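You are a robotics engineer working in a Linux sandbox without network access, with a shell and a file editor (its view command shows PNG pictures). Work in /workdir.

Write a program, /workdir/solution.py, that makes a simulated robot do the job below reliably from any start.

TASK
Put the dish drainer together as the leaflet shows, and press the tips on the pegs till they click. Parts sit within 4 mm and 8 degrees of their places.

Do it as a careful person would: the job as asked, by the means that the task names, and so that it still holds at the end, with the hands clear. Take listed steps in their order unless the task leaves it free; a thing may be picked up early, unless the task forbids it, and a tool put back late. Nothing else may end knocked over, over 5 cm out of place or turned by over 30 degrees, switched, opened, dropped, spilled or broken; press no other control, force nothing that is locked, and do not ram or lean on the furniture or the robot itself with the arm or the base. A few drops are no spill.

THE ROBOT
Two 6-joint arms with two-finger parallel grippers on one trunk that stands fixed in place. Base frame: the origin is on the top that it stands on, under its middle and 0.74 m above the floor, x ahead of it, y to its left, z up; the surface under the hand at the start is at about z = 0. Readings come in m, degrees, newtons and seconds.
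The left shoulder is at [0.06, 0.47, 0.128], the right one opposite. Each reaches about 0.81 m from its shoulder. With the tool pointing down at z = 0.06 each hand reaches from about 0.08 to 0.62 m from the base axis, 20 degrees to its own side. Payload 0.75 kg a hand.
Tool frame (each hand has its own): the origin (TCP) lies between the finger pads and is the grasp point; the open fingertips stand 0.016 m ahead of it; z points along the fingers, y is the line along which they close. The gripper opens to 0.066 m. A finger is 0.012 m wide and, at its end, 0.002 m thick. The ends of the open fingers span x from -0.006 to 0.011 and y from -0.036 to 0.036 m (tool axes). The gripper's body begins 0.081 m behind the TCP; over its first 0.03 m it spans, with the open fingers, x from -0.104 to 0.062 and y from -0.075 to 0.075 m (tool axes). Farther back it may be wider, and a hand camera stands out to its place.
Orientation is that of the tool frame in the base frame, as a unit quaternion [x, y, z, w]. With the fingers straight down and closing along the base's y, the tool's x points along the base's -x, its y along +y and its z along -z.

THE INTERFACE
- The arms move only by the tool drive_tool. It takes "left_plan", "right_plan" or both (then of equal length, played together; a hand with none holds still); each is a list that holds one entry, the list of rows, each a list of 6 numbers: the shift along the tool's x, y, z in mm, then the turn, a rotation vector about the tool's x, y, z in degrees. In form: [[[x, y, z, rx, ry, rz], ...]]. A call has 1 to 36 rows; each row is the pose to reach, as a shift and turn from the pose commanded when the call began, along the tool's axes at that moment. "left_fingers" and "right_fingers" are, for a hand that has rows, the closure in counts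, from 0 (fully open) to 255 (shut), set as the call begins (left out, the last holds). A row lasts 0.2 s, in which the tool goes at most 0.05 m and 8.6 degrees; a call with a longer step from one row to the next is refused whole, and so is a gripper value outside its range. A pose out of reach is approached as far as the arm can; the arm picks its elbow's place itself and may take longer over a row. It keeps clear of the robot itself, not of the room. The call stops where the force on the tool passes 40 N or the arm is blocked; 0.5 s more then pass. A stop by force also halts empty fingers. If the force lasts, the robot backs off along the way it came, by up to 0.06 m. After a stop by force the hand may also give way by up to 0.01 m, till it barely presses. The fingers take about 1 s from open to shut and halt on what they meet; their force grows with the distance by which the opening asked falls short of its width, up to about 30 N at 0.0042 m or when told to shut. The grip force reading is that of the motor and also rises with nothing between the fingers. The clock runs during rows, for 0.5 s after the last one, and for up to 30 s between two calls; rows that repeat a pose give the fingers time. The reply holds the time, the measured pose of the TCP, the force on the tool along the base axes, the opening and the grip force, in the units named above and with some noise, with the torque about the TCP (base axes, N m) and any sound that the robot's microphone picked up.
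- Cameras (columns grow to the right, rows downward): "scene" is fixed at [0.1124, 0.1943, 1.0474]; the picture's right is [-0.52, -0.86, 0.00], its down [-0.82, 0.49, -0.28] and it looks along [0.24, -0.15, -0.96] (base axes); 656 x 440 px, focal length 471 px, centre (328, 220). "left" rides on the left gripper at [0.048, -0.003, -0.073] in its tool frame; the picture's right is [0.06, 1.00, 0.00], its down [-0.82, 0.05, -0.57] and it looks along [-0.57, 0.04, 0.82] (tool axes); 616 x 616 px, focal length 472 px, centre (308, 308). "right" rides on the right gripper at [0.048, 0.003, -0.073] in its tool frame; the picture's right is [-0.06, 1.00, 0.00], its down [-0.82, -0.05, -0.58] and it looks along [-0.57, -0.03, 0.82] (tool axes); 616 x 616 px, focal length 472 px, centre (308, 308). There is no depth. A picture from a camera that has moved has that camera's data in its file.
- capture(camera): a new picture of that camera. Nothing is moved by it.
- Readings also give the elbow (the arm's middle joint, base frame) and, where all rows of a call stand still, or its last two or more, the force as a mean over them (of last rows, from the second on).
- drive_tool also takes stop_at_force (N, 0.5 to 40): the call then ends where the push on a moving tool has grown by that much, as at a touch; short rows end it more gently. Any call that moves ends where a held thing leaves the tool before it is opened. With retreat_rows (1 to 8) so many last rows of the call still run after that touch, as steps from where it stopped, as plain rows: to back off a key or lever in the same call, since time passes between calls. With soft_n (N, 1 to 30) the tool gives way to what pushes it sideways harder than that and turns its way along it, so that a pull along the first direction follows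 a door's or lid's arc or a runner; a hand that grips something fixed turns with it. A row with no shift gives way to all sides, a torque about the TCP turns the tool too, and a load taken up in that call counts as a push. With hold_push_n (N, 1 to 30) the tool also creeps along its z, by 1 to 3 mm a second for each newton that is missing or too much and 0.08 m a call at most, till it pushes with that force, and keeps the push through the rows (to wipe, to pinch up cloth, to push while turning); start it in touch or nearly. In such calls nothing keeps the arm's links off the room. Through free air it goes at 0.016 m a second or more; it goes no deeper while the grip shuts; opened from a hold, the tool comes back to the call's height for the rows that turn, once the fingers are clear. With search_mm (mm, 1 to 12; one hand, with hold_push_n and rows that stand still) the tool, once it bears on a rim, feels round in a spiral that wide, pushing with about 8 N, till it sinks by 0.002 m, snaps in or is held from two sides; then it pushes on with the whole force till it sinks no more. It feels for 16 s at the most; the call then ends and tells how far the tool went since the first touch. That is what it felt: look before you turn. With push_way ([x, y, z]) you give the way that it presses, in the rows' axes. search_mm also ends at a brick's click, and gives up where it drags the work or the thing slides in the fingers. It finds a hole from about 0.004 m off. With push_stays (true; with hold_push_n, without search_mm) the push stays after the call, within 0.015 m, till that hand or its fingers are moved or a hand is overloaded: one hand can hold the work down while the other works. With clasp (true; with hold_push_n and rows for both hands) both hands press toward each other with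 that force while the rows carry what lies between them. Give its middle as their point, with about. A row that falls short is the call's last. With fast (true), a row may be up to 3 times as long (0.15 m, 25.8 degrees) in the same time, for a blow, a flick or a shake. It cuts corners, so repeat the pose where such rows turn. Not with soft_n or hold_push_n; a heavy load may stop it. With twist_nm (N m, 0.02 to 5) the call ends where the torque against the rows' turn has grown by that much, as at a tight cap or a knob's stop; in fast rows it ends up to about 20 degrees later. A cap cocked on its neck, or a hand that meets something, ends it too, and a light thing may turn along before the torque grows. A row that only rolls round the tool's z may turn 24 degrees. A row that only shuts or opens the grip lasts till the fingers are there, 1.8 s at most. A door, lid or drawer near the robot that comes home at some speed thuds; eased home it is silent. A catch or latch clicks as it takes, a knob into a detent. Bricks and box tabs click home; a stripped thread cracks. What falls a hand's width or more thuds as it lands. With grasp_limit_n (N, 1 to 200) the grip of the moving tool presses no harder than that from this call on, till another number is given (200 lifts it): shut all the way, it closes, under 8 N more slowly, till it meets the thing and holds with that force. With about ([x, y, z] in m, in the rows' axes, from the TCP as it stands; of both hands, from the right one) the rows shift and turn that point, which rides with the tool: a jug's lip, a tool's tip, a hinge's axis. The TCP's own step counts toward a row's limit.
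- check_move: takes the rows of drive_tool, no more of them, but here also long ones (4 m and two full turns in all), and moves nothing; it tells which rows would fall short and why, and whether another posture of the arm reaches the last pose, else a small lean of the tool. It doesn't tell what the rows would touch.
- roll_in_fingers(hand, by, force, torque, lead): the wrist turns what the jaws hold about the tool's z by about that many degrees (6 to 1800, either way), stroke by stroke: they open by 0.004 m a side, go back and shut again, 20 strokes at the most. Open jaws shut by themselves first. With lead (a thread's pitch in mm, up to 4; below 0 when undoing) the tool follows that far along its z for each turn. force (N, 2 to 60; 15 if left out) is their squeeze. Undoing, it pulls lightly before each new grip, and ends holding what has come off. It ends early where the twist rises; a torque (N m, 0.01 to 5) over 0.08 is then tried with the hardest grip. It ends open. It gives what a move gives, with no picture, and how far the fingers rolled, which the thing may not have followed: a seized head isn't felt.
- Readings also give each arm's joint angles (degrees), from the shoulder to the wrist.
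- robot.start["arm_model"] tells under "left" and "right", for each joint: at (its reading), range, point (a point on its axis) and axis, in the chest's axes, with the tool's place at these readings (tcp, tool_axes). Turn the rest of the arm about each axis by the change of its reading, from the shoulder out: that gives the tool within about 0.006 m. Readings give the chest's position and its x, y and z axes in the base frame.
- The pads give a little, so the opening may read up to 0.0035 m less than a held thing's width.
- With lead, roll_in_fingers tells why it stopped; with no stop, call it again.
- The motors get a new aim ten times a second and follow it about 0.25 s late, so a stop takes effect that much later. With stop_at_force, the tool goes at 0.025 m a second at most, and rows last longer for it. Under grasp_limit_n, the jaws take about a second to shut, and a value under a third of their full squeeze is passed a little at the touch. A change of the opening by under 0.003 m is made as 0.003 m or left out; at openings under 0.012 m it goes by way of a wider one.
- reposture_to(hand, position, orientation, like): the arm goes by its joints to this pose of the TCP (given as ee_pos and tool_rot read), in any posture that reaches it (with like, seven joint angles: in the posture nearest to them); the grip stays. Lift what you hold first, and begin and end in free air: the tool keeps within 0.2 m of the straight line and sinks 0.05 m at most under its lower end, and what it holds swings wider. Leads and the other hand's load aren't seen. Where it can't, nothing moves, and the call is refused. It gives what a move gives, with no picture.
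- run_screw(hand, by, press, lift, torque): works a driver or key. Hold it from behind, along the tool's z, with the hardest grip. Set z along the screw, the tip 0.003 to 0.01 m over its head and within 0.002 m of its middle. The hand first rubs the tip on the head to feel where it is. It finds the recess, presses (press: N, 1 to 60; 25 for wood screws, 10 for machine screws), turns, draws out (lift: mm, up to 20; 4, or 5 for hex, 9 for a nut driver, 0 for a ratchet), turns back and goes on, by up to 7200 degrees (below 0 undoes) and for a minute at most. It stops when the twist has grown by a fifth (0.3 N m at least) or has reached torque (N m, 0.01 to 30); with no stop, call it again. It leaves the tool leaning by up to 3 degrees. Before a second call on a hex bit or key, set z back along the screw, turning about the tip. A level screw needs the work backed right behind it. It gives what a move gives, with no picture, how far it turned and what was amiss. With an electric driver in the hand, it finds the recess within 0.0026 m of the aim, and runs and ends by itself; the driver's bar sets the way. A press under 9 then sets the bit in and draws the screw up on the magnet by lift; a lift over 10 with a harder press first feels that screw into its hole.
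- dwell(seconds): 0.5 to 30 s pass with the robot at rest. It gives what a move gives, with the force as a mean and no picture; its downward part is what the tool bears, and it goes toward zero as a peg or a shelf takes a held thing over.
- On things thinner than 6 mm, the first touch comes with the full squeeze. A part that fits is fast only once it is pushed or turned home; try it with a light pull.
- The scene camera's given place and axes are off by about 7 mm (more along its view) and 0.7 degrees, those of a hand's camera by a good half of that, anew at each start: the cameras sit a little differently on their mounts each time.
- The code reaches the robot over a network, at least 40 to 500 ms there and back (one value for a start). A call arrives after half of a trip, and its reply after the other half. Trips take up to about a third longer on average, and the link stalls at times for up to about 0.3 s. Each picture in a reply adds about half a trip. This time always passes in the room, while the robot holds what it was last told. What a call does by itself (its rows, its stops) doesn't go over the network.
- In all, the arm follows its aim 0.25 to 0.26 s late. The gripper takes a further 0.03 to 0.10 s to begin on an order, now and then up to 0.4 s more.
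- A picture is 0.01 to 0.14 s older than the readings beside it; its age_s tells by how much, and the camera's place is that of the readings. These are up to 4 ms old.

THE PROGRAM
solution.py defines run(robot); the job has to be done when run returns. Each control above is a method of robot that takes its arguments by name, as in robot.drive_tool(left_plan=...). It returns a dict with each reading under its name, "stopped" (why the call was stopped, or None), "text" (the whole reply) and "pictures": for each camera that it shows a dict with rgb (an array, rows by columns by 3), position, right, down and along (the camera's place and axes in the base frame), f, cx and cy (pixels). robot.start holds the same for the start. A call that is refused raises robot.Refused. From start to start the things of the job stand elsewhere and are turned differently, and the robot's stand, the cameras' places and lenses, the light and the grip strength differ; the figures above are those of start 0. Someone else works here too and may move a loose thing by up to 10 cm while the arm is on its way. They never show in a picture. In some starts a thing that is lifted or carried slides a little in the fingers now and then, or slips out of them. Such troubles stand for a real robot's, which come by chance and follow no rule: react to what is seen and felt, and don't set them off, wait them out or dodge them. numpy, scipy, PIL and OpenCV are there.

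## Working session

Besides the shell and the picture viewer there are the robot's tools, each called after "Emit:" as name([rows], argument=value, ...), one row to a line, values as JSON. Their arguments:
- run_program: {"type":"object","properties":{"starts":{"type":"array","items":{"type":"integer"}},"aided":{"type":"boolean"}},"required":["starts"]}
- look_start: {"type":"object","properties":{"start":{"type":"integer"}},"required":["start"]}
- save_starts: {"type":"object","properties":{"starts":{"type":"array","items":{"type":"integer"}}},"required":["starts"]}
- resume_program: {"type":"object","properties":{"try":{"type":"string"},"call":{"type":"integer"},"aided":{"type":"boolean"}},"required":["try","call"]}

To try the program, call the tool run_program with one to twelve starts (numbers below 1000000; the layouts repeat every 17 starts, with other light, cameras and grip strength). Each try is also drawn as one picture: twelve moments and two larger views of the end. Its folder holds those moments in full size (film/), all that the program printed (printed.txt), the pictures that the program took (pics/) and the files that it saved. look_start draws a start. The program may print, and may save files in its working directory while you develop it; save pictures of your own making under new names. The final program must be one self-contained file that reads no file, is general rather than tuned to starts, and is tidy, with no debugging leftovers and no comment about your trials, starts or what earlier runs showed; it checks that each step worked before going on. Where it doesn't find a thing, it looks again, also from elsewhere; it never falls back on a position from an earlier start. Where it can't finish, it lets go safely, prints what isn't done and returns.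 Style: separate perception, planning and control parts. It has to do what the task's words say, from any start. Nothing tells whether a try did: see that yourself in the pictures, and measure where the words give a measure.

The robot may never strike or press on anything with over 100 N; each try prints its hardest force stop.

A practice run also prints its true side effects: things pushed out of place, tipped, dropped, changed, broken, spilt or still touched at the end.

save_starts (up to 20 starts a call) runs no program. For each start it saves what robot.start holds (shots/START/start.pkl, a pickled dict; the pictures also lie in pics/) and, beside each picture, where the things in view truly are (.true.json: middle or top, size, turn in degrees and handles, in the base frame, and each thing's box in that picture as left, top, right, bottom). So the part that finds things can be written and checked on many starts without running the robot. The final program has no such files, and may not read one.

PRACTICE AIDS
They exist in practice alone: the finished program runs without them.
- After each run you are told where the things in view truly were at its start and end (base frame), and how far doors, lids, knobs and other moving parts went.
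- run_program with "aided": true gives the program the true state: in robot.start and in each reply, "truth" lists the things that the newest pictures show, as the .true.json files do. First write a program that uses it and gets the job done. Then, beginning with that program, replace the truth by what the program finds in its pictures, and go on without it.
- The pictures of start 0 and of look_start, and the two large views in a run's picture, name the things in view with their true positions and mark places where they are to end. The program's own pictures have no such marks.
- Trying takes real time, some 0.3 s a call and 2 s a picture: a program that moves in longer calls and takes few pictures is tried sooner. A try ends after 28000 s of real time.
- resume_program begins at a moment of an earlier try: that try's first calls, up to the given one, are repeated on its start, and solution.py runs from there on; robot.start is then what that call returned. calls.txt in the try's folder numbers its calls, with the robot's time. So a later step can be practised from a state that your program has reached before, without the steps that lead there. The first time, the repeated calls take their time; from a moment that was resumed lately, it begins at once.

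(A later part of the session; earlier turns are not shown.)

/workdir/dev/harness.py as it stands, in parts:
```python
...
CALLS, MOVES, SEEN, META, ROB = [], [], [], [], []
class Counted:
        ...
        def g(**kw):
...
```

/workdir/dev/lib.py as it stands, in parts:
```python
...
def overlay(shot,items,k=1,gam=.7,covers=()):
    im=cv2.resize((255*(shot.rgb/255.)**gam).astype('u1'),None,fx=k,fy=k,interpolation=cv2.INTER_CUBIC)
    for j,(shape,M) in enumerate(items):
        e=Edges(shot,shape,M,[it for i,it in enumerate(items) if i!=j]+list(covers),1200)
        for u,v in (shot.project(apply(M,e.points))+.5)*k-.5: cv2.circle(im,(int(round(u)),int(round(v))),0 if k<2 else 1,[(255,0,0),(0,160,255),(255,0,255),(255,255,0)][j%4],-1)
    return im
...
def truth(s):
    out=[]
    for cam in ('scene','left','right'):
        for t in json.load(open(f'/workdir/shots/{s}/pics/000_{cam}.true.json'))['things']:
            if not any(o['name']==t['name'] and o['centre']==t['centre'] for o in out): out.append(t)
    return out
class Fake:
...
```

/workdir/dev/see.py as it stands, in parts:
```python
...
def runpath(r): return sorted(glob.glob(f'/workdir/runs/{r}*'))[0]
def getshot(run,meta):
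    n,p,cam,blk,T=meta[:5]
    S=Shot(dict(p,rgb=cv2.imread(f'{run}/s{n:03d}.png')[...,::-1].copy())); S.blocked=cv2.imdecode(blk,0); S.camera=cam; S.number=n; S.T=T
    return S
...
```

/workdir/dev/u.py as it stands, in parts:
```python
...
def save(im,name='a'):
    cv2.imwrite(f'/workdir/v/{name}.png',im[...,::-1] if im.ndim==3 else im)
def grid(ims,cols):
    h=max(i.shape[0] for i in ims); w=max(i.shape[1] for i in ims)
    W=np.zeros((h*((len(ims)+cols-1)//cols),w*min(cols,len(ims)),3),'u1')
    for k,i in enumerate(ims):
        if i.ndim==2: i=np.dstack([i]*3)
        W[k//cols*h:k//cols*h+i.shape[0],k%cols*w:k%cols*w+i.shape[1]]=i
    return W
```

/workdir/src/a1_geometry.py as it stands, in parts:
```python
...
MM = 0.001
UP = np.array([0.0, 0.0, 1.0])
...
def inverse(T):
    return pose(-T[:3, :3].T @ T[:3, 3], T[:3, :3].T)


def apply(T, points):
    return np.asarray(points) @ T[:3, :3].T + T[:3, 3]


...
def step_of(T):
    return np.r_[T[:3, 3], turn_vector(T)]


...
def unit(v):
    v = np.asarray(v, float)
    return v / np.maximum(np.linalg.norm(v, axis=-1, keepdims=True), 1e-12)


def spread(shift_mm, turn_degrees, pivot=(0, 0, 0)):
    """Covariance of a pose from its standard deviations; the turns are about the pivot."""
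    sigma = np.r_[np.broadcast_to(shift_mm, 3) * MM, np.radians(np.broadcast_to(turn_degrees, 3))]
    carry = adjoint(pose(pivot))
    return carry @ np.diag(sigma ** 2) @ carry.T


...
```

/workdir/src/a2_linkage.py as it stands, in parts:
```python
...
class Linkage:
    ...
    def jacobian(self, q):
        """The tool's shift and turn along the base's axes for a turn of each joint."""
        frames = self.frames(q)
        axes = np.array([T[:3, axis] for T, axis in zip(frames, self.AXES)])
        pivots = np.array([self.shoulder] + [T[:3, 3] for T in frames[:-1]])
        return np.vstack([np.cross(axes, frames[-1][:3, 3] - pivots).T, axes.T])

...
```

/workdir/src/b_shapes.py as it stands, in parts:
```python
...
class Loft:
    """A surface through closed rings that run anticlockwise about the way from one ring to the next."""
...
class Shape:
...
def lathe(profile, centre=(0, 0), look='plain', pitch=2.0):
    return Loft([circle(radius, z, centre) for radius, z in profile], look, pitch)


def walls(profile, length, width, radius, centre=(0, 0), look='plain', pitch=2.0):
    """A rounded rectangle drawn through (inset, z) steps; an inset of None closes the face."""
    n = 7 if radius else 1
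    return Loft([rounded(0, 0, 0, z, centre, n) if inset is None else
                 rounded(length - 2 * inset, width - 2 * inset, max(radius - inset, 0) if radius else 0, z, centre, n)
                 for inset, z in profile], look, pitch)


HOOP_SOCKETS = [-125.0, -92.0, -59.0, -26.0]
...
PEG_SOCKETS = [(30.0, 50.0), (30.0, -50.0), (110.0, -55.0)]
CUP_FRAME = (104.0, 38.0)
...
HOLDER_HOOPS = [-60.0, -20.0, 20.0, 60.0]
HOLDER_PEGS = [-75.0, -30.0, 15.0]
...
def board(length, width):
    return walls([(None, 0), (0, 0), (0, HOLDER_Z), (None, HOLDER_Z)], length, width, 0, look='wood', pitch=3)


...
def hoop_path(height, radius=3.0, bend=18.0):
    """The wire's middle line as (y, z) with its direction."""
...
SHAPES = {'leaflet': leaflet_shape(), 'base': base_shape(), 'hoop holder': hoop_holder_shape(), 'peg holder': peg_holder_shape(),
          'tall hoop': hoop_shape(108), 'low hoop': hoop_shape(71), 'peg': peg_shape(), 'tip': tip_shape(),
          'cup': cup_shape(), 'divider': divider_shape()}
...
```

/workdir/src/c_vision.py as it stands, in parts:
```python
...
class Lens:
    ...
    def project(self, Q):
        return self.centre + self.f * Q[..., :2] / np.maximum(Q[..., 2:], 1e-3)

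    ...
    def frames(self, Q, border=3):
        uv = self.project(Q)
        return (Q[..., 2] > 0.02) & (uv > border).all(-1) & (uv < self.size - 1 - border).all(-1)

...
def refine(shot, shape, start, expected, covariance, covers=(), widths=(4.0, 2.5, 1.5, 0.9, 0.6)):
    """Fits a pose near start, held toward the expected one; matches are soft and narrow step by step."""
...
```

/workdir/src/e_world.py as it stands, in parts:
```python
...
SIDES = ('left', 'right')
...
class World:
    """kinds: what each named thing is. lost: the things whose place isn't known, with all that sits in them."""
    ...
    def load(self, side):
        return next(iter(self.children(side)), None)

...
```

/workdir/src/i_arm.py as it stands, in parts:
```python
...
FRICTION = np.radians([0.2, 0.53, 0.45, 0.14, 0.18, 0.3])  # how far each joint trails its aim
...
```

```bash
cd /workdir/dev; cat > k1.py <<'EOF'
from lib import *
import sys
for run in sorted(glob.glob('/workdir/runs/013*')):
    MOVES,CALLS=pickle.load(open(run+'/moves.pkl','rb')); W=World(Fake(int(run.split('start')[1])%17))
    for side in SIDES:
        L=W.linkages[side]; C=[c for c in CALLS if c[1]==side and c[3]]
        q=np.array([c[5] for c in C]); d=np.array([c[4]-c[5] for c in C]); w=np.array([np.r_[c[6],c[7]] for c in C])
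        tau=np.array([-L.jacobian(a).T@b for a,b in zip(q,w)])
        F=L.frames(q); 
        gu,gf=F[1][:,:2,0],F[2][:,:2,0]; rad=np.c_[np.cos(q[:,0]),np.sin(q[:,0])]
        hx=F[5][:,:3,0]; hz=F[5][:,:3,2]
        print(run[-10:],side,len(C))
        for j,ax in enumerate(L.AXES):
            A=F[j][:,:3,ax]
            feats=[np.cross(v,-UP) for v in (F[1][:,:3,0],F[2][:,:3,0],hx,hz)]
            G=np.array([(f*A).sum(1) for f in feats]).T
            use=[k for k in range(4) if j>0 and (k>=2 or k>=j-1)]
            if j==5: use=[3]
            X=np.c_[tau[:,j],np.ones(len(q)),G[:,use]]; y=d[:,j]; ok=np.ones(len(y),bool)
            for it in range(4):
                b=np.linalg.lstsq(X[ok],y[ok],rcond=None)[0]; r=y-X@b; ok=np.abs(r)<3*r[ok].std()
            print('  J%d K %.0f  const %.2f grav'%(j+1,1/b[0],np.degrees(b[1])),np.degrees(b[2:]).round(2),'res %.3f (%d out) tau sd %.2f  d sd %.2f'%(np.degrees(r[ok].std()),(~ok).sum(),tau[:,j].std(),np.degrees(y.std())))
EOF
python k1.py
```

```text
013_start1 left 98
  J1 K 148  const 0.01 grav [] res 0.242 (0 out) tau sd 0.48  d sd 0.31
  J2 K 254  const 0.90 grav [-0.54 -1.72  0.01  0.07] res 0.520 (0 out) tau sd 1.31  d sd 0.64
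  J3 K 325  const 2.97 grav [-3.72 -0.01  0.05] res 0.381 (0 out) tau sd 1.86  d sd 0.53
  J4 K 806  const -0.03 grav [-0.79 -0.03] res 0.169 (1 out) tau sd 0.18  d sd 0.28
  J5 K -3020  const -0.05 grav [-0.23  0.04] res 0.284 (0 out) tau sd 1.21  d sd 0.29
  J6 K 20  const -0.01 grav [-0.01] res 0.231 (1 out) tau sd 0.09  d sd 0.36
013_start1 right 234
  J1 K 631  const 0.01 grav [] res 0.241 (3 out) tau sd 0.70  d sd 0.32
  J2 K 278  const 1.83 grav [-0.65 -2.51  0.17 -0.06] res 0.570 (0 out) tau sd 2.38  d sd 0.78
  J3 K 358  const 0.06 grav [-0.59 -0.01 -0.01] res 0.361 (1 out) tau sd 2.60  d sd 0.56
  J4 K 1372  const -0.01 grav [-0.59 -0.09] res 0.161 (5 out) tau sd 0.25  d sd 0.24
  J5 K -5016  const -0.07 grav [-0.27 -0.  ] res 0.262 (8 out) tau sd 1.64  d sd 0.32
  J6 K 28  const 0.02 grav [0.4] res 0.218 (3 out) tau sd 0.08  d sd 0.29
013_start2 left 135
  J1 K 359  const -0.05 grav [] res 0.248 (0 out) tau sd 0.45  d sd 0.26
  J2 K 251  const 2.59 grav [-0.49 -3.02 -0.35 -0.23] res 0.411 (0 out) tau sd 1.86  d sd 0.63
  J3 K 263  const -0.59 grav [0.09 0.01 0.02] res 0.243 (0 out) tau sd 2.51  d sd 0.60
  J4 K 418  const 0.10 grav [-0.77 -0.09] res 0.226 (0 out) tau sd 0.27  d sd 0.27
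  J5 K -2173  const -0.14 grav [-0.24  0.07] res 0.200 (6 out) tau sd 1.17  d sd 0.28
  J6 K 28  const -0.07 grav [-0.13] res 0.286 (0 out) tau sd 0.10  d sd 0.35
013_start2 right 186
  J1 K 1841  const 0.02 grav [] res 0.236 (0 out) tau sd 0.83  d sd 0.24
  J2 K 626  const 1.00 grav [-0.6  -1.54  0.29 -0.14] res 0.542 (0 out) tau sd 1.68  d sd 0.59
  J3 K 343  const 0.27 grav [-0.91 -0.14 -0.03] res 0.298 (3 out) tau sd 2.69  d sd 0.56
  J4 K 813  const 0.03 grav [-0.63 -0.01] res 0.156 (4 out) tau sd 0.32  d sd 0.29
  J5 K -2756  const 0.01 grav [-0.32  0.01] res 0.250 (0 out) tau sd 1.88  d sd 0.27
  J6 K 26  const -0.07 grav [-0.21] res 0.238 (0 out) tau sd 0.08  d sd 0.31
```

```bash
cd /workdir/dev; cat > k1.py <<'EOF'
from lib import *
import sys
def feats(L,q):
    F=L.frames(q); out=[]
    for j,ax in enumerate(L.AXES):
        A=F[j][:,:3,ax]
        G=np.array([(np.cross(v,-UP)*A).sum(1) for v in (F[1][:,:3,0],F[2][:,:3,0],F[5][:,:3,0],F[5][:,:3,2])]).T
        out.append(G[:,[[],[0,1,2],[1,2],[2],[2],[3]][j]])
    return out
if __name__=='__main__':
  for run in sorted(glob.glob('/workdir/runs/013*')):
    MOVES,CALLS=pickle.load(open(run+'/moves.pkl','rb')); W=World(Fake(int(run.split('start')[1])%17))
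    for side in SIDES:
        L=W.linkages[side]; C=[c for c in CALLS if c[1]==side and c[3]]
        q=np.array([c[5] for c in C]); d=np.array([c[4]-c[5] for c in C]); w=np.array([np.r_[c[6],c[7]] for c in C])
        Ji=np.array([-np.linalg.inv(L.jacobian(a).T) for a in q]); G=feats(L,q)
        cols=[Ji[:,:3,j]*d[:,j:j+1] for j in range(6)]+[Ji[:,:3,j]*g[:,None] for j in range(1,5) for g in G[j].T]
        X=np.array([c.ravel() for c in cols]).T; y=w[:,:3].ravel(); ok=np.ones(len(y),bool)
        for it in range(4):
            b=np.linalg.lstsq(X[ok],y[ok],rcond=None)[0]; r=y-X@b; ok=np.abs(r)<3*r[ok].std()
        print(run[-10:],side,len(C),'K',b[:6].round(0),'grav',b[6:].round(2),'res %.2f of %.2f'%(r[ok].std(),y.std()))
        cols=[Ji[:,3:,j]*d[:,j:j+1] for j in range(6)]
        Ax=np.array([L.jacobian(a)[3:] for a in q])
        X=np.array([c.ravel() for c in cols]+[(Ax[:,:,j]*d[:,j:j+1]).ravel() for j in range(6)]).T; y=w[:,3:].ravel()
        b=np.linalg.lstsq(X,y,rcond=None)[0]; print('   torque',b.round(1),(y-X@b).std().round(3),y.std().round(3))
EOF
python k1.py
```

```text
013_start1 left 98 K [  47.   91.   90.  -11. -129.   -1.] grav [ 0.06  1.13 -0.47  1.07  0.2   0.09  0.18] res 2.15 of 4.50
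   torque [ -1.    4.8   5.1  -1.7 -25.1  -0.1  -2.3   2.7  -4.9  -9.9 -38.9 -11.4] 0.079 0.094
013_start1 right 234 K [  41.  110.   91.  -38. -121.    2.] grav [ 1.65  0.97  0.74  1.11  0.13 -0.45 -0.42] res 2.47 of 5.63
   torque [ 13.4   0.8   1.3  -2.6 -11.5   2.8  -0.2  -0.   -0.9  -7.4 -24.1  -7.7] 0.099 0.108
013_start2 left 135 K [ 38. 109. 123. -74. -74.  19.] grav [ 1.45  0.92  0.68  1.1   0.68 -1.23 -0.12] res 1.57 of 4.47
   torque [ -2.3   0.8   2.4  -6.   -0.1   0.7  -2.2   1.8  -1.5 -15.4  -8.5 -11.5] 0.074 0.088
013_start2 right 186 K [  50.  109.  103.  -86. -180.   18.] grav [ 1.26  0.89  0.55  1.12  0.75 -0.41 -0.88] res 2.46 of 5.93
   torque [  1.1  -0.6  -0.3  -3.7  -3.4   2.1   0.3  -1.3   0.4 -10.6 -11.5  -8.2] 0.077 0.087
```

```bash
cd /workdir/dev; cat > k2.py <<'EOF'
from k1 import *
for run in sorted(sum([glob.glob('/workdir/runs/%s*'%a) for a in sys.argv[1:]],[])):
    MOVES,CALLS=pickle.load(open(run+'/moves.pkl','rb')); W=World(Fake(int(run.split('start')[1])%17))
    for side in SIDES:
        L=W.linkages[side]; M=[m for m in MOVES if m[0]==side and not m[1]][1:]
        q=np.array([m[5] for m in M]); way=np.array([m[6] for m in M]); d=np.array([m[4]+m[7]+FRICTION*m[6]-m[5] for m in M]); mv=np.array([m[4]-m[3] for m in M]); n=np.array([m[2] for m in M])
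        G=feats(L,q); print(run[-10:],side,len(M))
        for j in range(6):
            ok=np.abs(way[:,j])==1; big=np.abs(mv[:,j])>np.radians(3)
            X=np.c_[way[:,j]*big,way[:,j]*~big,G[j]]; y=np.degrees(d[:,j])
            for it in range(3):
                b=np.linalg.lstsq(X[ok],y[ok],rcond=None)[0]; r=y-X@b; ok&=np.abs(r)<3*r[ok].std()
            print('  J%d f big %.2f small %.2f grav'%(j+1,*b[:2]),b[2:].round(2),'res big %.2f small %.2f'%(r[ok&big].std(),r[ok&~big].std()),'miss small %.2f'%np.degrees((q-np.array([m[4] for m in M]))[ok&~big,j].std()))
EOF
python k2.py 013
```

```text
013_start1 left 64
  J1 f big 0.33 small 0.32 grav [] res big 0.14 small 0.09 miss small 0.13
  J2 f big 0.46 small 0.64 grav [-0.75 -0.6   0.25] res big 0.22 small 0.19 miss small 0.20
  J3 f big 0.48 small 0.40 grav [-0.65  0.07] res big 0.26 small 0.28 miss small 0.27
  J4 f big 0.10 small 0.09 grav [-0.7] res big 0.16 small 0.11 miss small 0.18
  J5 f big 0.06 small 0.12 grav [-0.08] res big 0.21 small 0.23 miss small 0.29
  J6 f big 0.36 small 0.30 grav [-0.06] res big 0.23 small 0.19 miss small 0.24
013_start1 right 129
  J1 f big 0.24 small 0.31 grav [] res big 0.13 small 0.09 miss small 0.13
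  J2 f big 0.58 small 0.68 grav [-1.08 -0.5  -0.03] res big 0.21 small 0.21 miss small 0.26
  J3 f big 0.46 small 0.31 grav [-0.61 -0.13] res big 0.32 small 0.28 miss small 0.32
  J4 f big 0.07 small 0.11 grav [-0.5] res big 0.19 small 0.14 miss small 0.20
  J5 f big 0.13 small 0.13 grav [-0.35] res big 0.23 small 0.24 miss small 0.31
  J6 f big 0.12 small 0.24 grav [0.24] res big 0.24 small 0.21 miss small 0.28
013_start2 left 83
  J1 f big 0.26 small 0.25 grav [] res big 0.19 small 0.13 miss small 0.14
  J2 f big 0.49 small 0.56 grav [-0.84 -0.6  -0.01] res big 0.17 small 0.16 miss small 0.20
  J3 f big 0.48 small 0.43 grav [-0.58 -0.1 ] res big 0.19 small 0.20 miss small 0.25
  J4 f big 0.18 small 0.17 grav [-0.58] res big 0.16 small 0.18 miss small 0.21
  J5 f big 0.11 small 0.20 grav [-0.55] res big 0.19 small 0.15 miss small 0.25
  J6 f big 0.26 small 0.25 grav [0.05] res big 0.22 small 0.29 miss small 0.31
013_start2 right 113
  J1 f big 0.24 small 0.26 grav [] res big 0.12 small 0.11 miss small 0.10
  J2 f big 0.62 small 0.60 grav [-0.85 -0.48  0.09] res big 0.24 small 0.23 miss small 0.17
  J3 f big 0.46 small 0.43 grav [-0.71 -0.3 ] res big 0.32 small 0.32 miss small 0.34
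  J4 f big 0.11 small 0.08 grav [-0.58] res big 0.12 small 0.15 miss small 0.20
  J5 f big 0.08 small 0.08 grav [-0.2] res big 0.24 small 0.25 miss small 0.32
  J6 f big 0.22 small 0.24 grav [-0.32] res big 0.19 small 0.20 miss small 0.27
```

```bash
cd /workdir/dev; awk '/===== tip 1/{f=1} f' ../runs/013_start2/log.txt | grep 'pic\|rel' | grep -v base | cut -c1-125 | head -40; python see.py 013_start2 87 88 89 90 91 92 -c tip -w 330
```

```text
     pic 85 right tip score 0.81 seen 359 share 1.00 strain 0.6 [ 1.23  0.93 -0.35] [ 0.01 -0.01  0.  ]
     pic 86 right tip score 0.42 seen 233 share 0.52 strain 1.5 [ 1.05 -0.48 -0.5 ] [-0.61 -1.93 -0.01]
     pic 86 right tip score 0.47 seen 245 share 0.54 strain 1.2 [ 1.15  0.07 -0.33] [ 3.14 -5.37  0.01]
     pic 87 right peg score 0.46 seen 485 share 0.50 strain 9.5 [ 0.34 -0.1   3.5 ] [ 0.02 -2.76 -0.01]
     pic 87 right tip score 0.75 seen 269 share 0.59 strain 0.9 [-0.87 -0.13 -0.  ] [ 0.23  2.1  -0.  ]
     pic 88 left peg score 0.43 seen 356 share 0.58 strain 2.3 [-0.37 -0.76 -1.03] [-0.11  0.06 -0.06]
     pic 88 left peg score 0.60 seen 350 share 0.58 strain 6.0 [ 0.37 -1.12 -3.68] [ 0.51  2.23 -0.03]
     pic 88 left tip score 0.54 seen 223 share 0.85 strain 0.1 [ 0.13 -0.17  0.21] [-0.04 -0.07 -0.01]
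     pic 89 right peg score 0.51 seen 508 share 0.50 strain 14.3 [ 1.61 -1.48  2.72] [-1.45 -3.4  -0.06]
     pic 89 right tip score 0.75 seen 274 share 0.60 strain 0.6 [-0.08  0.21  0.78] [ 0.35  0.23 -0.  ]
     pic 90 left peg score 0.41 seen 349 share 0.57 strain 9.0 [ 0.65 -1.3   1.19] [ 0.07  0.1  -0.12]
     pic 90 left peg score 0.61 seen 341 share 0.57 strain 4.0 [ 0.96 -0.78 -2.06] [ 1.49  3.05 -0.02]
     pic 90 left tip score 0.50 seen 235 share 0.88 strain 1.0 [-0.2   0.09 -0.55] [-0.1  -0.03 -0.  ]
     pic 91 right peg score 0.52 seen 489 share 0.49 strain 17.9 [ 0.14 -0.29  3.3 ] [-1.53 -3.49  0.02]
     pic 91 right tip score 0.75 seen 277 share 0.60 strain 0.1 [0.08 0.03 0.18] [ 0.29  0.06 -0.  ]
     pic 92 left peg score 0.36 seen 288 share 0.53 strain 0.9 [-0.03 -0.47 -0.05] [ 0.05  0.09 -0.04]
     pic 92 left peg score 0.47 seen 285 share 0.53 strain 3.0 [ 0.4  -0.02 -2.41] [ 0.97  1.9  -0.01]
     pic 92 left tip score 0.58 seen 204 share 0.83 strain 0.1 [ 0.04 -0.18  0.05] [-0.02  0.01 -0.01]
END real 916 sim 806 calls 417 pics 92
```

View /workdir/v/a.png

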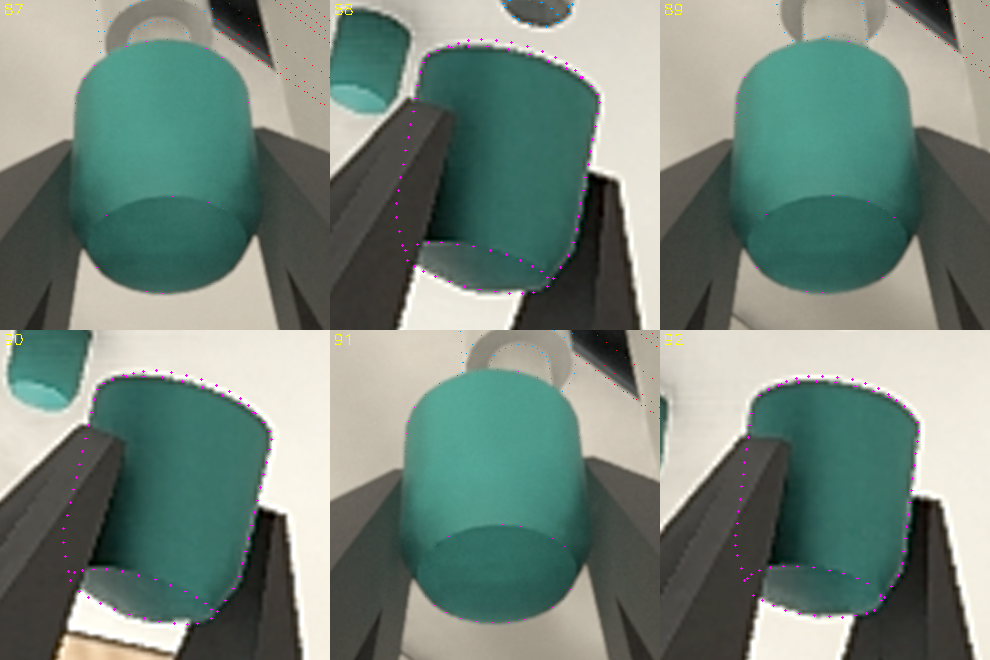

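```bash
cd /workdir/dev; python see.py 013_start2 87 88 89 90 -c peg -w 480 -cols 2
```

```text
(no output)
```

View /workdir/v/a.png

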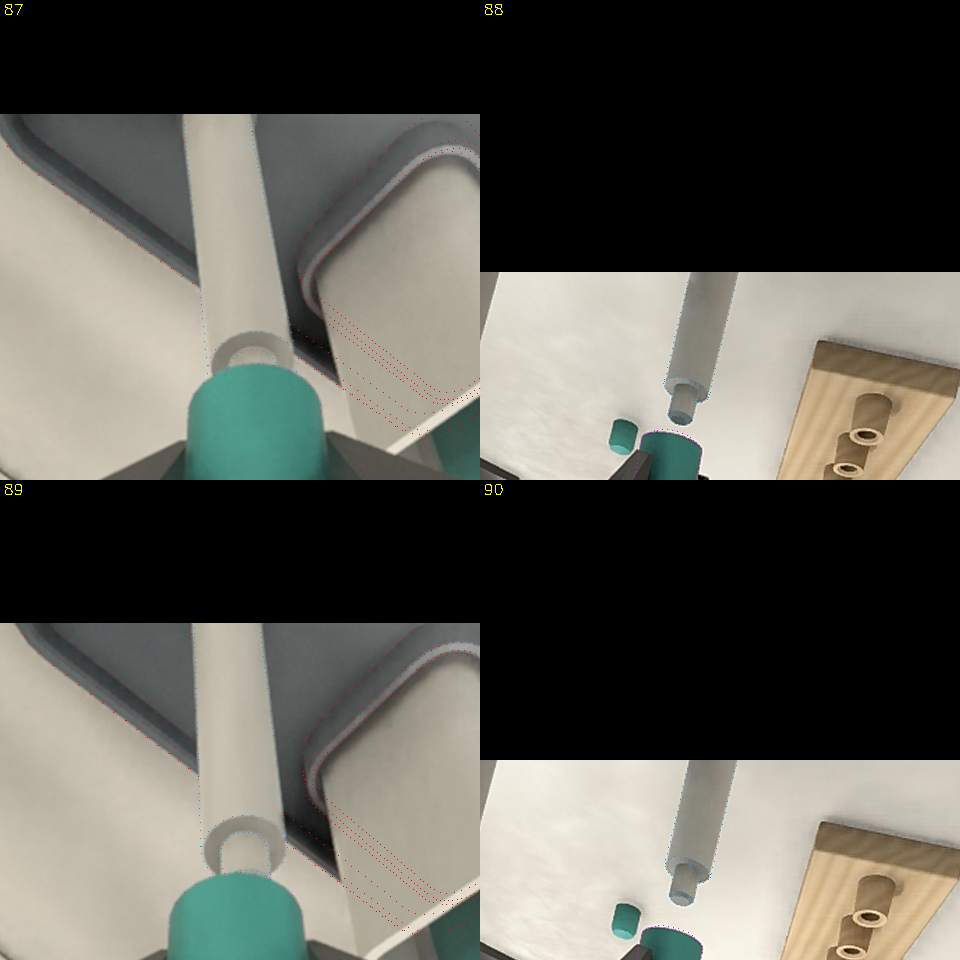

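```bash
cd /workdir/dev; cat m9.py; python see.py 013_start2 89 -c peg -w 1000 -cols 1 -n
```

```text
from see import *
run=runpath('009'); META,SEEN=pickle.load(open(run+'/seen.pkl','rb')); MM_={m[0]:m for m in META}
def views(kind,nums,cov):
    out=[]
    for n in nums:
        s=[x for x in SEEN if x[0]==n and x[1]==kind][-1]; out.append((getshot(run,MM_[n]),s[4],cov))
    return out
def fit(make,p0,V,steps=(.8,.4,.2)):
    p=np.array(p0,float); V=[[a,b,c] for a,b,c in V]
    def sc(p,keep=False):
        sh=make(*p); t=[]
        for v in V:
            m=locate(v[0],sh,v[1],v[2]) if keep else refine(v[0],sh,v[1],v[1],v[2],widths=(2.5,1.5,.9,.6)); t.append(m.score)
            if keep and m.score>.3: v[1]=m.M
        return np.array(t)
    print(p,sc(p,True))
    for st in steps:
        for rep in range(2):
            for i in range(len(p)):
                c=[p+np.eye(len(p))[i]*d*st for d in (0,-1,1,-2,2)]; p=c[int(np.argmax([sc(x).sum() for x in c]))]
        print(p,sc(p,True))
if __name__=='__main__':
  V=views('tip',[85,86,104,105],spread((2,2,.3),(.1,.1,.01)))+views('tip',[87,89,90,103,106,108,109],spread(3,(3,3,.01)))
  fit(lambda r,rt,zt,h,cb,cz: Shape(lathe([(0,10),(4.3,10),(4.3,0),(r-cb,0),(r,max(cz,.05)),(r,zt),(rt,h),(0,h)],look='teal',pitch=1.5)),[9.8,8,17.5,22,1,1],V)
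  def div(w,h,rt,rb,t):
    face=np.vstack([rounded(w,h,rt,0)[:14],rounded(w,h,max(rb,.2),0)[14:]])
    return Shape(Loft([np.c_[k*face[:,0],np.full(len(face),y),k*face[:,1]+h/2] for k,y in ((0,t),(1,t),(1,-t),(0,-t))],'teal'))
  fit(div,[44.5,112,11,3,2],views('divider',[53,54,55,56,57,58],spread(1.5,1.5)))
```

```bash
cd /workdir/dev; cat > m10.py <<'EOF'
from see import *
# per-edge residuals (mm along outward normal) of a kind's fits, binned by position
run=runpath(sys.argv[1]); META,SEEN=pickle.load(open(run+'/seen.pkl','rb')); MM_={m[0]:m for m in META}
n=int(sys.argv[2]); S=getshot(run,MM_[n]); s=[x for x in SEEN if x[0]==n and x[1]==sys.argv[3]][-1]; M=s[4]
# unwrap: plane through the axis facing the camera
cam=inverse(M)[:3,3]; u=unit(np.cross([0,0,1],cam)); 
U,Z=np.meshgrid(np.arange(-14,14,.125),np.arange(130,10,-.125))
P=(U[...,None]*u+Z[...,None]*UP)*MM; uv=S.project(apply(M,P)).astype('f4')
im=cv2.remap(S.rgb,uv[...,0],uv[...,1],cv2.INTER_CUBIC)
for r in (-7.5,7.5,-4,4): im[::8,int((r+14)*8)]=(255,0,0)
for z in (108,118,34): im[int((130-z)*8),::8]=(255,0,0)
cv2.imwrite(f'/tmp/p{sys.argv[4]}.png',im[...,::-1])
EOF
grep 'pic.* peg score' ../runs/013_start1/log.txt | awk '$6>0.55{print $2,$3,$6,$8,$10}' | tr '\n' ';'
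```

```text
59 right 0.60 826 0.77;65 right 0.63 812 0.75;67 left 0.66 504 0.89;71 right 0.56 713 0.81;79 left 0.70 221 0.49;84 left 0.57 279 0.63;85 left 0.61 168 0.40;89 right 0.57 263 0.43;92 left 0.74 181 0.42;
```

```bash
cd /workdir/dev; i=0; for a in "013_start1 59" "013_start1 65" "013_start1 67" "013_start2 89"; do python m10.py $a peg $i; i=$((i+1)); done; python -c "
from u import *
save(grid([cv2.imread(f'/tmp/p{i}.png')[...,::-1] for i in range(4)],4))"
```

```text
(no output)
```

View /workdir/v/a.png

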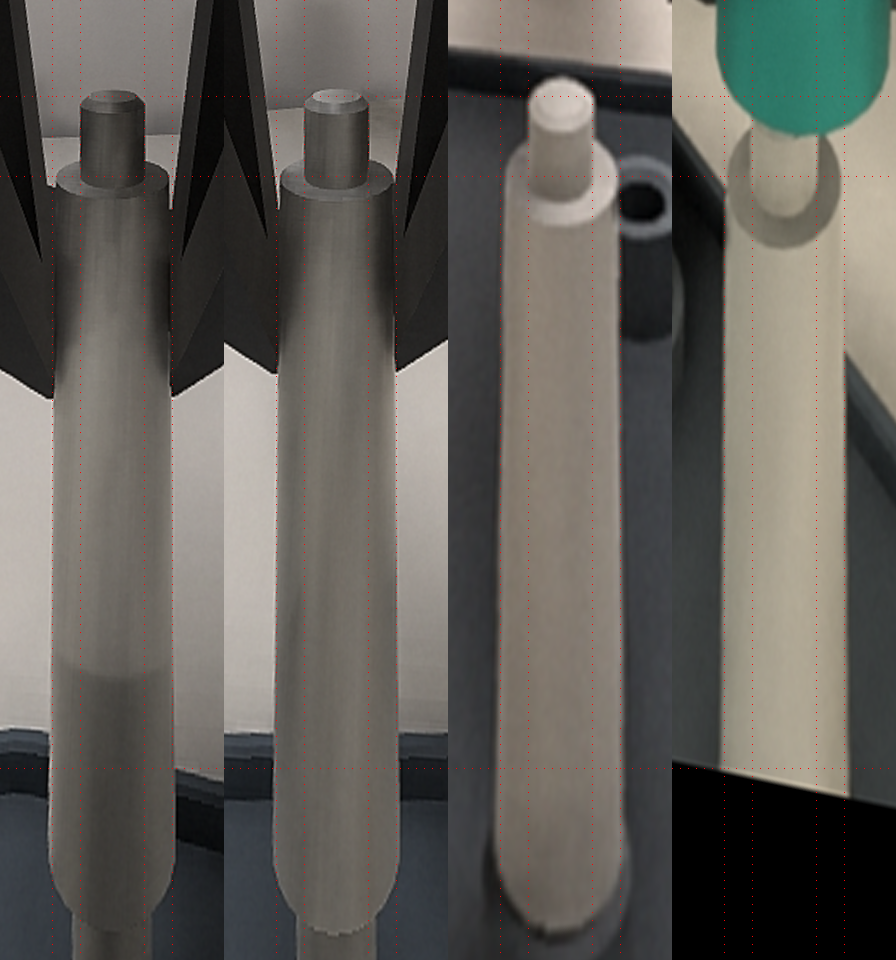

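```bash
cd /workdir/dev; python - <<'EOF'
from lib import *
for t in truth(1): print(t['name'],t.get('size'),t['centre'][2])
EOF
cat > m11.py <<'EOF'
from see import *
def collect(runs,kind,parents,minscore=.4,most=16):
    """views of kind; when a parent is in the picture and the part sits at z, the prior is tied to it"""
    out=[]
    for r in runs:
        run=runpath(r); META,SEEN=pickle.load(open(run+'/seen.pkl','rb')); MM_={m[0]:m for m in META}; last={}
        for s in SEEN:
            if MM_[s[0]][2]!='scene': last[(s[0],s[1])]=s
        for (n,k),s in last.items():
            if k!=kind or s[5]<minscore: continue
            M,cov,tag=s[4],spread(1.5,1.5),'free'
            for par,(z,places,c) in parents.items():
                if (n,par) in last and last[(n,par)][5]>.45:
                    P=last[(n,par)][4]; Lc=inverse(P)@M
                    for xy in places:
                        if np.linalg.norm(Lc[:3,3]/MM-[*xy,z])<5: Lc[:3,3]=np.array([*xy,z])*MM; M,cov,tag=P@Lc,c,par
            out.append((run,MM_[n],M,cov,tag,s[6]))
    rng=np.random.default_rng(0); out=[out[i] for i in sorted(rng.permutation(len(out))[:most])]
    V=[]
    for run,m,M,cov,tag,cv in out:
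        S=getshot(run,m); V.append([S,M,cov,[(SHAPES[k],T) for k,T in cv if k not in('base','leaflet') and 'holder' not in k],M]); print(m[0],tag,end='; ')
    print(); return V
def fit(make,p0,V,steps=(.6,.3,.15),fixed=()):
    p=np.array(p0,float)
    def sc(p,keep=False):
        sh=make(*p); t=[]
        for v in V:
            m=refine(v[0],sh,v[4],v[1],v[2],v[3] if keep else (),widths=(4,2.5,1.5,.9,.6) if keep else (1.5,.9,.6)); t.append(m.score-.002*m.strain)
            if keep: v[4]=m.M
        return np.array(t)
    print(p,sc(p,True).round(2))
    for st in steps:
        for i in range(len(p)):
            if i in fixed: continue
            c=[p+np.eye(len(p))[i]*d*st for d in (0,-1,1,-2,2)]; p=c[int(np.argmax([sc(x).sum() for x in c]))]
        print(p,sc(p,True).round(2),flush=True)
    return p
if __name__=='__main__':
    c=spread((.3,.3,.2),(1.5,1.5,.01))
    V=collect(['013_start1','013_start2'],'peg',{'base':(14,PEG_SOCKETS,c),'peg holder':(18,[(x,0) for x in HOLDER_PEGS],c)},most=22)
    fit(lambda rb,rt,zb,zt,rs,ch,rf,cf: Shape(lathe([(0,0),(rf-cf,0),(rf,cf),(rf,zb),(rb,zb),(rt,zt),(rs,zt),(rs,118-ch),(rs-ch,118),(0,118)])),[8,7,20,108,4,1.2,5,1],V,(.4,.2,.1))
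EOF
timeout 570 python m11.py
```

```text
drainer base [0.31, 0.2, 0.034] 0.017
tall plate hoop [0.006, 0.087, 0.109] 0.072
tall plate hoop [0.006, 0.087, 0.109] 0.072
low plate hoop [0.006, 0.087, 0.072] 0.054
low plate hoop [0.006, 0.087, 0.072] 0.054
glass peg [0.016, 0.016, 0.118] 0.077
glass peg [0.016, 0.016, 0.118] 0.077
glass peg [0.016, 0.016, 0.118] 0.077
cutlery cup [0.052, 0.08, 0.09] 0.045
cup divider [0.045, 0.004, 0.112] 0.074
peg tip [0.02, 0.02, 0.022] 0.011
peg tip [0.02, 0.02, 0.022] 0.011
peg tip [0.02, 0.02, 0.022] 0.011
peg holder [0.19, 0.08, 0.042] 0.021
drainer leaflet [0.42, 0.193, 0.265] 0.133
hoop holder [0.17, 0.12, 0.042] 0.021
59 free; 60 free; 61 base; 64 free; 69 peg holder; 71 free; 72 free; 84 base; 89 base; 90 base; 91 base; 92 base; 58 free; 59 free; 66 free; 67 base; 70 free; 72 free; 77 base; 78 base; 87 base; 90 free; 
[  8.    7.   20.  108.    4.    1.2   5.    1. ] [0.62 0.55 0.49 0.5  0.48 0.66 0.64 0.61 0.78 0.66 0.37 0.76 0.44 0.62 0.47 0.61 0.51 0.62 0.27 0.43 0.66 0.73]
[  8.    7.   20.8 108.    4.    1.2   5.4   0.2] [0.65 0.55 0.5  0.51 0.48 0.7  0.67 0.64 0.83 0.67 0.4  0.76 0.48 0.63 0.49 0.61 0.53 0.62 0.28 0.43 0.67 0.73]
[  8.2   7.   21.2 107.8   4.    1.    5.2  -0. ] [0.71 0.58 0.57 0.56 0.54 0.72 0.69 0.69 0.89 0.67 0.45 0.78 0.54 0.69 0.5  0.61 0.54 0.64 0.35 0.47 0.71 0.72]
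[  8.2   7.   21.4 107.8   4.    1.    5.2  -0. ] [0.71 0.58 0.57 0.56 0.54 0.72 0.68 0.7  0.89 0.67 0.41 0.78 0.54 0.69 0.5  0.61 0.54 0.64 0.35 0.48 0.71 0.72]
```

```bash
cd /workdir/dev; cat > m12.py <<'EOF'
from m11 import *
R=['013_start1','013_start2']
if sys.argv[1]=='a':
    V=collect(R,'peg holder',{},most=8)
    def ph(zs,foot,top,mouth,bore,zc,cl,cw,cy):
        cheek=[(-.2,18),(0,18),(0,zc),(None,zc)]
        return Shape(board(190,80),*[lathe([(foot+.2,18),(foot,18),(top,zs),(mouth,zs),(bore,zs-1.6),(bore,18)],(x,0)) for x in HOLDER_PEGS],*[walls(cheek,cl,cw,0,(64,s*cy)) for s in (1,-1)])
    fit(ph,[40,10.3,9.3,6.9,5.4,42,52,5.2,5.7],V,(1,.4,.2))
    V=collect(R,'hoop holder',{},most=6)
    fit(lambda zs,foot,top,mouth,bore: Shape(board(170,120),*[lathe([(foot+.2,18),(foot,18),(top,zs),(mouth,zs),(bore,zs-1.6),(bore,18)],(x,s*40)) for x in HOLDER_HOOPS for s in (1,-1)]),[42,8.3,7.4,4.9,3.4],V,(.4,.2))
else:
    def hs(height,r,bend):
        path=hoop_path(height,r,bend); a=np.linspace(0,2*np.pi,16,endpoint=False)[:,None]
        return Shape(Loft([np.array([0,y,z])+rr*(np.cos(a)*[1,0,0]+np.sin(a)*[0,dz,-dy]) for ((y,z),(dy,dz)),rr in zip(path[:1]+path+path[-1:],[0]+[r]*len(path)+[0])]))
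    c=spread((.3,.3,.2),(.3,2,.3)); P={'base':(14,[(x,0) for x in HOOP_SOCKETS],c),'hoop holder':(18,[(x,0) for x in HOLDER_HOOPS],c)}
    fit(hs,[108,3,18],collect(R,'tall hoop',P,.55,14),(.5,.2,.1))
    fit(hs,[71,3,18],collect(R,'low hoop',P,.5,14),(.5,.2,.1))
    def cup(h,r,wall,zr,rx,rl,ry,rw,lb,wb):
        ribs=[walls([(0,3),(0,zr),(None,zr)],rl,rw,0,(sx*rx,sy*ry),pitch=4) for sx in (1,-1) for sy in (1,-1)]
        return Shape(walls([(None,0),(lb,0),(lb,max(wb,.05)),(0,max(wb,.05)+lb*1.0+.05),(0,h),(wall,h),(wall,3),(None,3)],52,80,r),*ribs)
    fit(cup,[89.5,10,3,86,21,4,4,3,0,0],collect(R,'cup',{'base':(14,[CUP_FRAME],spread((1.5,1,.2),(.2,.2,1.5)))},.5,12),(.6,.3),fixed=(9,))
EOF
(timeout 570 python m12.py a > /tmp/a.txt &) ; timeout 570 python m12.py b; sleep 5; cat /tmp/a.txt
```

```text
23 free; 25 base; 29 free; 30 free; 31 base; 21 hoop holder; 22 free; 23 free; 24 free; 25 base; 27 hoop holder; 28 free; 29 free; 30 free; 
[108.   3.  18.] [0.75 0.61 0.74 0.64 0.6  0.6  0.6  0.82 0.61 0.55 0.74 0.74 0.65 0.57]
[108.    3.   18.5] [0.76 0.61 0.73 0.63 0.61 0.59 0.6  0.84 0.6  0.55 0.74 0.74 0.67 0.58]
[108.2   3.   18.7] [0.78 0.61 0.73 0.62 0.62 0.61 0.59 0.85 0.6  0.56 0.74 0.74 0.67 0.57]
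[108.3   3.   18.6] [0.78 0.61 0.74 0.62 0.62 0.61 0.61 0.83 0.6  0.56 0.74 0.73 0.67 0.57]
19 hoop holder; 36 free; 37 base; 39 hoop holder; 41 free; 43 base; 19 hoop holder; 34 free; 35 free; 36 free; 39 hoop holder; 41 free; 42 free; 43 base; 
[71.  3. 18.] [0.51 0.59 0.44 0.51 0.74 0.53 0.49 0.67 0.71 0.61 0.59 0.62 0.54 0.45]
[71.  3. 19.] [0.5  0.6  0.45 0.5  0.75 0.54 0.49 0.65 0.73 0.6  0.58 0.62 0.54 0.45]
[71.2  3.  19. ] [0.51 0.6  0.45 0.51 0.75 0.54 0.49 0.65 0.73 0.6  0.59 0.61 0.54 0.45]
[71.   3.  18.9] [0.5  0.61 0.45 0.5  0.75 0.54 0.49 0.65 0.73 0.6  0.59 0.62 0.54 0.46]
15 free; 46 free; 47 free; 48 free; 49 base; 54 base; 55 base; 45 free; 46 free; 47 free; 48 free; 54 base; 
[89.5 10.   3.  86.  21.   4.   4.   3.   0.   0. ] [0.74 0.72 0.74 0.59 0.57 0.59 0.55 0.67 0.56 0.57 0.77 0.67]
[88.9 10.   3.  85.4 21.   4.   4.   3.   0.   0. ] [0.74 0.73 0.75 0.61 0.53 0.59 0.53 0.68 0.56 0.58 0.78 0.67]
[88.9 10.   3.  85.4 21.   4.   4.   3.   0.   0. ] [0.74 0.73 0.75 0.61 0.53 0.59 0.54 0.68 0.56 0.58 0.79 0.67]
14 free; 57 free; 63 free; 69 free; 14 free; 57 free; 63 free; 69 free; 
[40.  10.3  9.3  6.9  5.4 42.  52.   5.2  5.7] [0.58 0.51 0.6  0.66 0.55 0.5  0.55 0.51]
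[39.  10.3  9.3  8.9  5.4 43.  51.   6.2  5.7] [0.62 0.6  0.63 0.66 0.63 0.55 0.55 0.52]
[38.6 10.3  8.9  9.7  5.4 42.2 50.6  6.2  5.7] [0.65 0.67 0.73 0.75 0.67 0.6  0.69 0.62]
[38.6 10.3  9.3 10.1  5.4 42.2 50.4  6.2  5.9] [0.67 0.71 0.74 0.75 0.67 0.64 0.69 0.61]
21 free; 33 free; 39 free; 19 free; 27 free; 39 free; 
[42.   8.3  7.4  4.9  3.4] [0.53 0.59 0.53 0.64 0.61 0.66]
[42.8  8.3  7.4  4.9  4.2] [0.58 0.64 0.58 0.66 0.63 0.65]
[43.2  8.1  7.4  4.7  4.4] [0.6  0.64 0.62 0.66 0.63 0.69]
```

```bash
cd /workdir/dev; python - <<'EOF'
from see import *
ims=[]
for r,n,kind,c in (('013_start1',69,'peg holder',(15,0,32)),('013_start2',69,'peg holder',(64,0,32)),('013_start1',39,'hoop holder',(-20,40,32)),('013_start2',63,'peg holder',(15,0,32)),('013_start1',67,'base',(30,50,28)),('013_start2',39,'hoop holder',(-20,40,32))):
    run=runpath(r); META,SEEN=pickle.load(open(run+'/seen.pkl','rb')); S=getshot(run,{m[0]:m for m in META}[n]); M=[x for x in SEEN if x[0]==n and x[1]==kind][-1][4]
    Q=apply(M,np.array(c)*MM); uv=S.project(Q); k=330/(S.f*(.07 if c[0]==64 else .045)/Q[2])
    im=overlay(S,[(SHAPES[kind],M)],k,.8); ims.append(cv2.warpAffine(im,np.array([[1,0,165-uv[0]*k],[0,1,165-uv[1]*k]]).round(),(330,330)))
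save(grid(ims,3))
EOF
```

```text
(no output)
```

View /workdir/v/a.png

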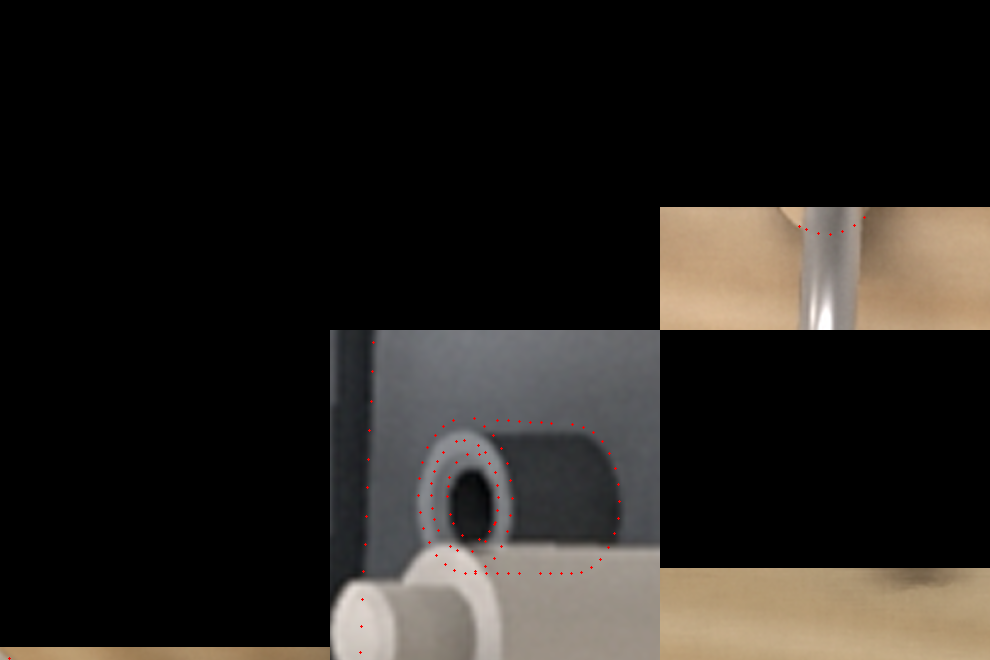

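```bash
cd /workdir/dev; cat > m13.py <<'EOF'
from see import *
B=SHAPES['base']; names=['rim']+['h%d%s'%(k,s) for k in range(4) for s in '+-']+['p0','p1','p2','frame']
for r in sys.argv[1:]:
    run=runpath(r); META,SEEN=pickle.load(open(run+'/seen.pkl','rb')); MM_={m[0]:m for m in META}; last={}
    for s in SEEN:
        if MM_[s[0]][2]!='scene' and s[1]=='base' and s[5]>.45: last[s[0]]=s
    res={n:[] for n in names}
    for n,s in list(last.items())[:45]:
        S=getshot(run,MM_[n]); cov=[(SHAPES[k],T) for k,T in s[6]]
        for nm,loft in list(zip(names,B.lofts))[1:]:
            sh=Shape(loft); m=refine(S,sh,s[4],s[4],spread((2,2,.05),.01),cov)
            if m.score>.5 and m.share>.8: res[nm].append(np.r_[step_of(inverse(s[4])@m.M)[:2]/MM,n])
    print(r)
    for nm,v in res.items():
        if v: v=np.array(v); print('  ',nm,len(v),np.median(v[:,:2],0).round(2),v[:,:2].std(0).round(2),'worst',v[np.abs(v[:,:2]).max(1).argmax()].round(1))
EOF
python m13.py 013_start1 013_start2; grep 'pic 6[5-7] ' ../runs/013_start1/log.txt; python see.py 013_start1 67 -k 1.6
```

```text
013_start1
   h0+ 15 [0.02 0.03] [0.07 0.14] worst [ 0.1  0.3 31. ]
   h0- 17 [ 0.02 -0.04] [0.1  0.11] worst [-0.2 -0.2  5. ]
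   h1+ 19 [-0.01 -0.02] [0.09 0.12] worst [ 0.   0.2 43. ]
   h1- 18 [ 0.02 -0.02] [0.11 0.07] worst [-0.2  0.1 42. ]
   h2+ 19 [-0.02 -0.02] [0.07 0.12] worst [-0.2  0.3 30. ]
   h2- 20 [ 0.01 -0.02] [0.1  0.08] worst [ 0.2  0.1 10. ]
   h3+ 24 [-0.03 -0.02] [0.11 0.17] worst [-0.3  0.4 43. ]
   h3- 14 [ 0.05 -0.04] [0.08 0.09] worst [ 0.2  0.2 10. ]
   p0 19 [-0.04 -0.  ] [0.16 0.21] worst [-0.3  0.5 43. ]
   p1 11 [-0.01 -0.02] [0.05 0.09] worst [ 0.1  0.2 10. ]
   p2 18 [-0.03  0.02] [0.08 0.14] worst [ 0.   0.5 43. ]
   frame 11 [1.55 0.1 ] [0.68 0.15] worst [2.1 0.1 8. ]
013_start2
   h0+ 7 [0.05 0.08] [0.11 0.16] worst [ 0.  -0.3 30. ]
   h0- 15 [0.09 0.  ] [0.14 0.12] worst [ 0.3 -0.3 31. ]
   h1+ 13 [0.07 0.01] [0.12 0.1 ] worst [ 0.3 -0.1 36. ]
   h1- 15 [ 0.06 -0.  ] [0.12 0.11] worst [-0.  -0.3  8. ]
   h2+ 19 [ 0.09 -0.03] [0.09 0.09] worst [ 0.3 -0.2 37. ]
   h2- 21 [0.04 0.02] [0.1  0.12] worst [ 0.1 -0.4  8. ]
   h3+ 15 [ 0.05 -0.04] [0.08 0.13] worst [ 0.1 -0.3 43. ]
   h3- 21 [0.01 0.02] [0.12 0.12] worst [ 0.  -0.4  8. ]
   p0 10 [-0.03 -0.02] [0.08 0.08] worst [-0.2 -0.1 12. ]
   p1 18 [-0.04  0.06] [0.08 0.12] worst [ 0.1 -0.4  8. ]
   p2 11 [-0.02 -0.  ] [0.07 0.12] worst [ 0.1 -0.3  8. ]
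   frame 6 [ 1.95 -0.01] [0.06 0.11] worst [2.1 0.  2. ]
     pic 65 right base score 0.74 seen 1703 share 0.08 strain 0.6 [ 0.4  -0.56  0.44] [-0.04 -0.01 -0.14]
     pic 65 right peg score 0.63 seen 812 share 0.75 strain 0.2 [0.21 0.15 0.2 ] [ 0.25  0.07 -0.  ]
     pic 66 left base score 0.43 seen 2530 share 0.30 strain 25.1 [ 1.69 -2.33  2.22] [ 0.31  0.02 -0.07]
     pic 66 left base score 0.43 seen 2547 share 0.30 strain 15.6 [ 1.83 -2.55  2.42] [0.35 0.02 0.14]
     pic 66 left peg score 0.40 seen 615 share 0.98 strain 3.1 [-0.99  0.02 -0.68] [ 0.07 -0.05  0.05]
     pic 66 left peg score 0.49 seen 618 share 0.98 strain 0.4 [-4.06  2.63 -0.84] [1.49 1.52 0.01]
     pic 67 left base score 0.44 seen 2668 share 0.31 strain 3.5 [0.11 0.32 0.81] [ 0.12 -0.02 -0.07]
     pic 67 left base score 0.43 seen 2652 share 0.31 strain 2.7 [0.02 0.39 0.87] [ 0.11 -0.1  -0.25]
     pic 67 left peg score 0.66 seen 504 share 0.89 strain 1.9 [ 1.19  0.31 -1.1 ] [ 1.    0.62 -0.01]
```

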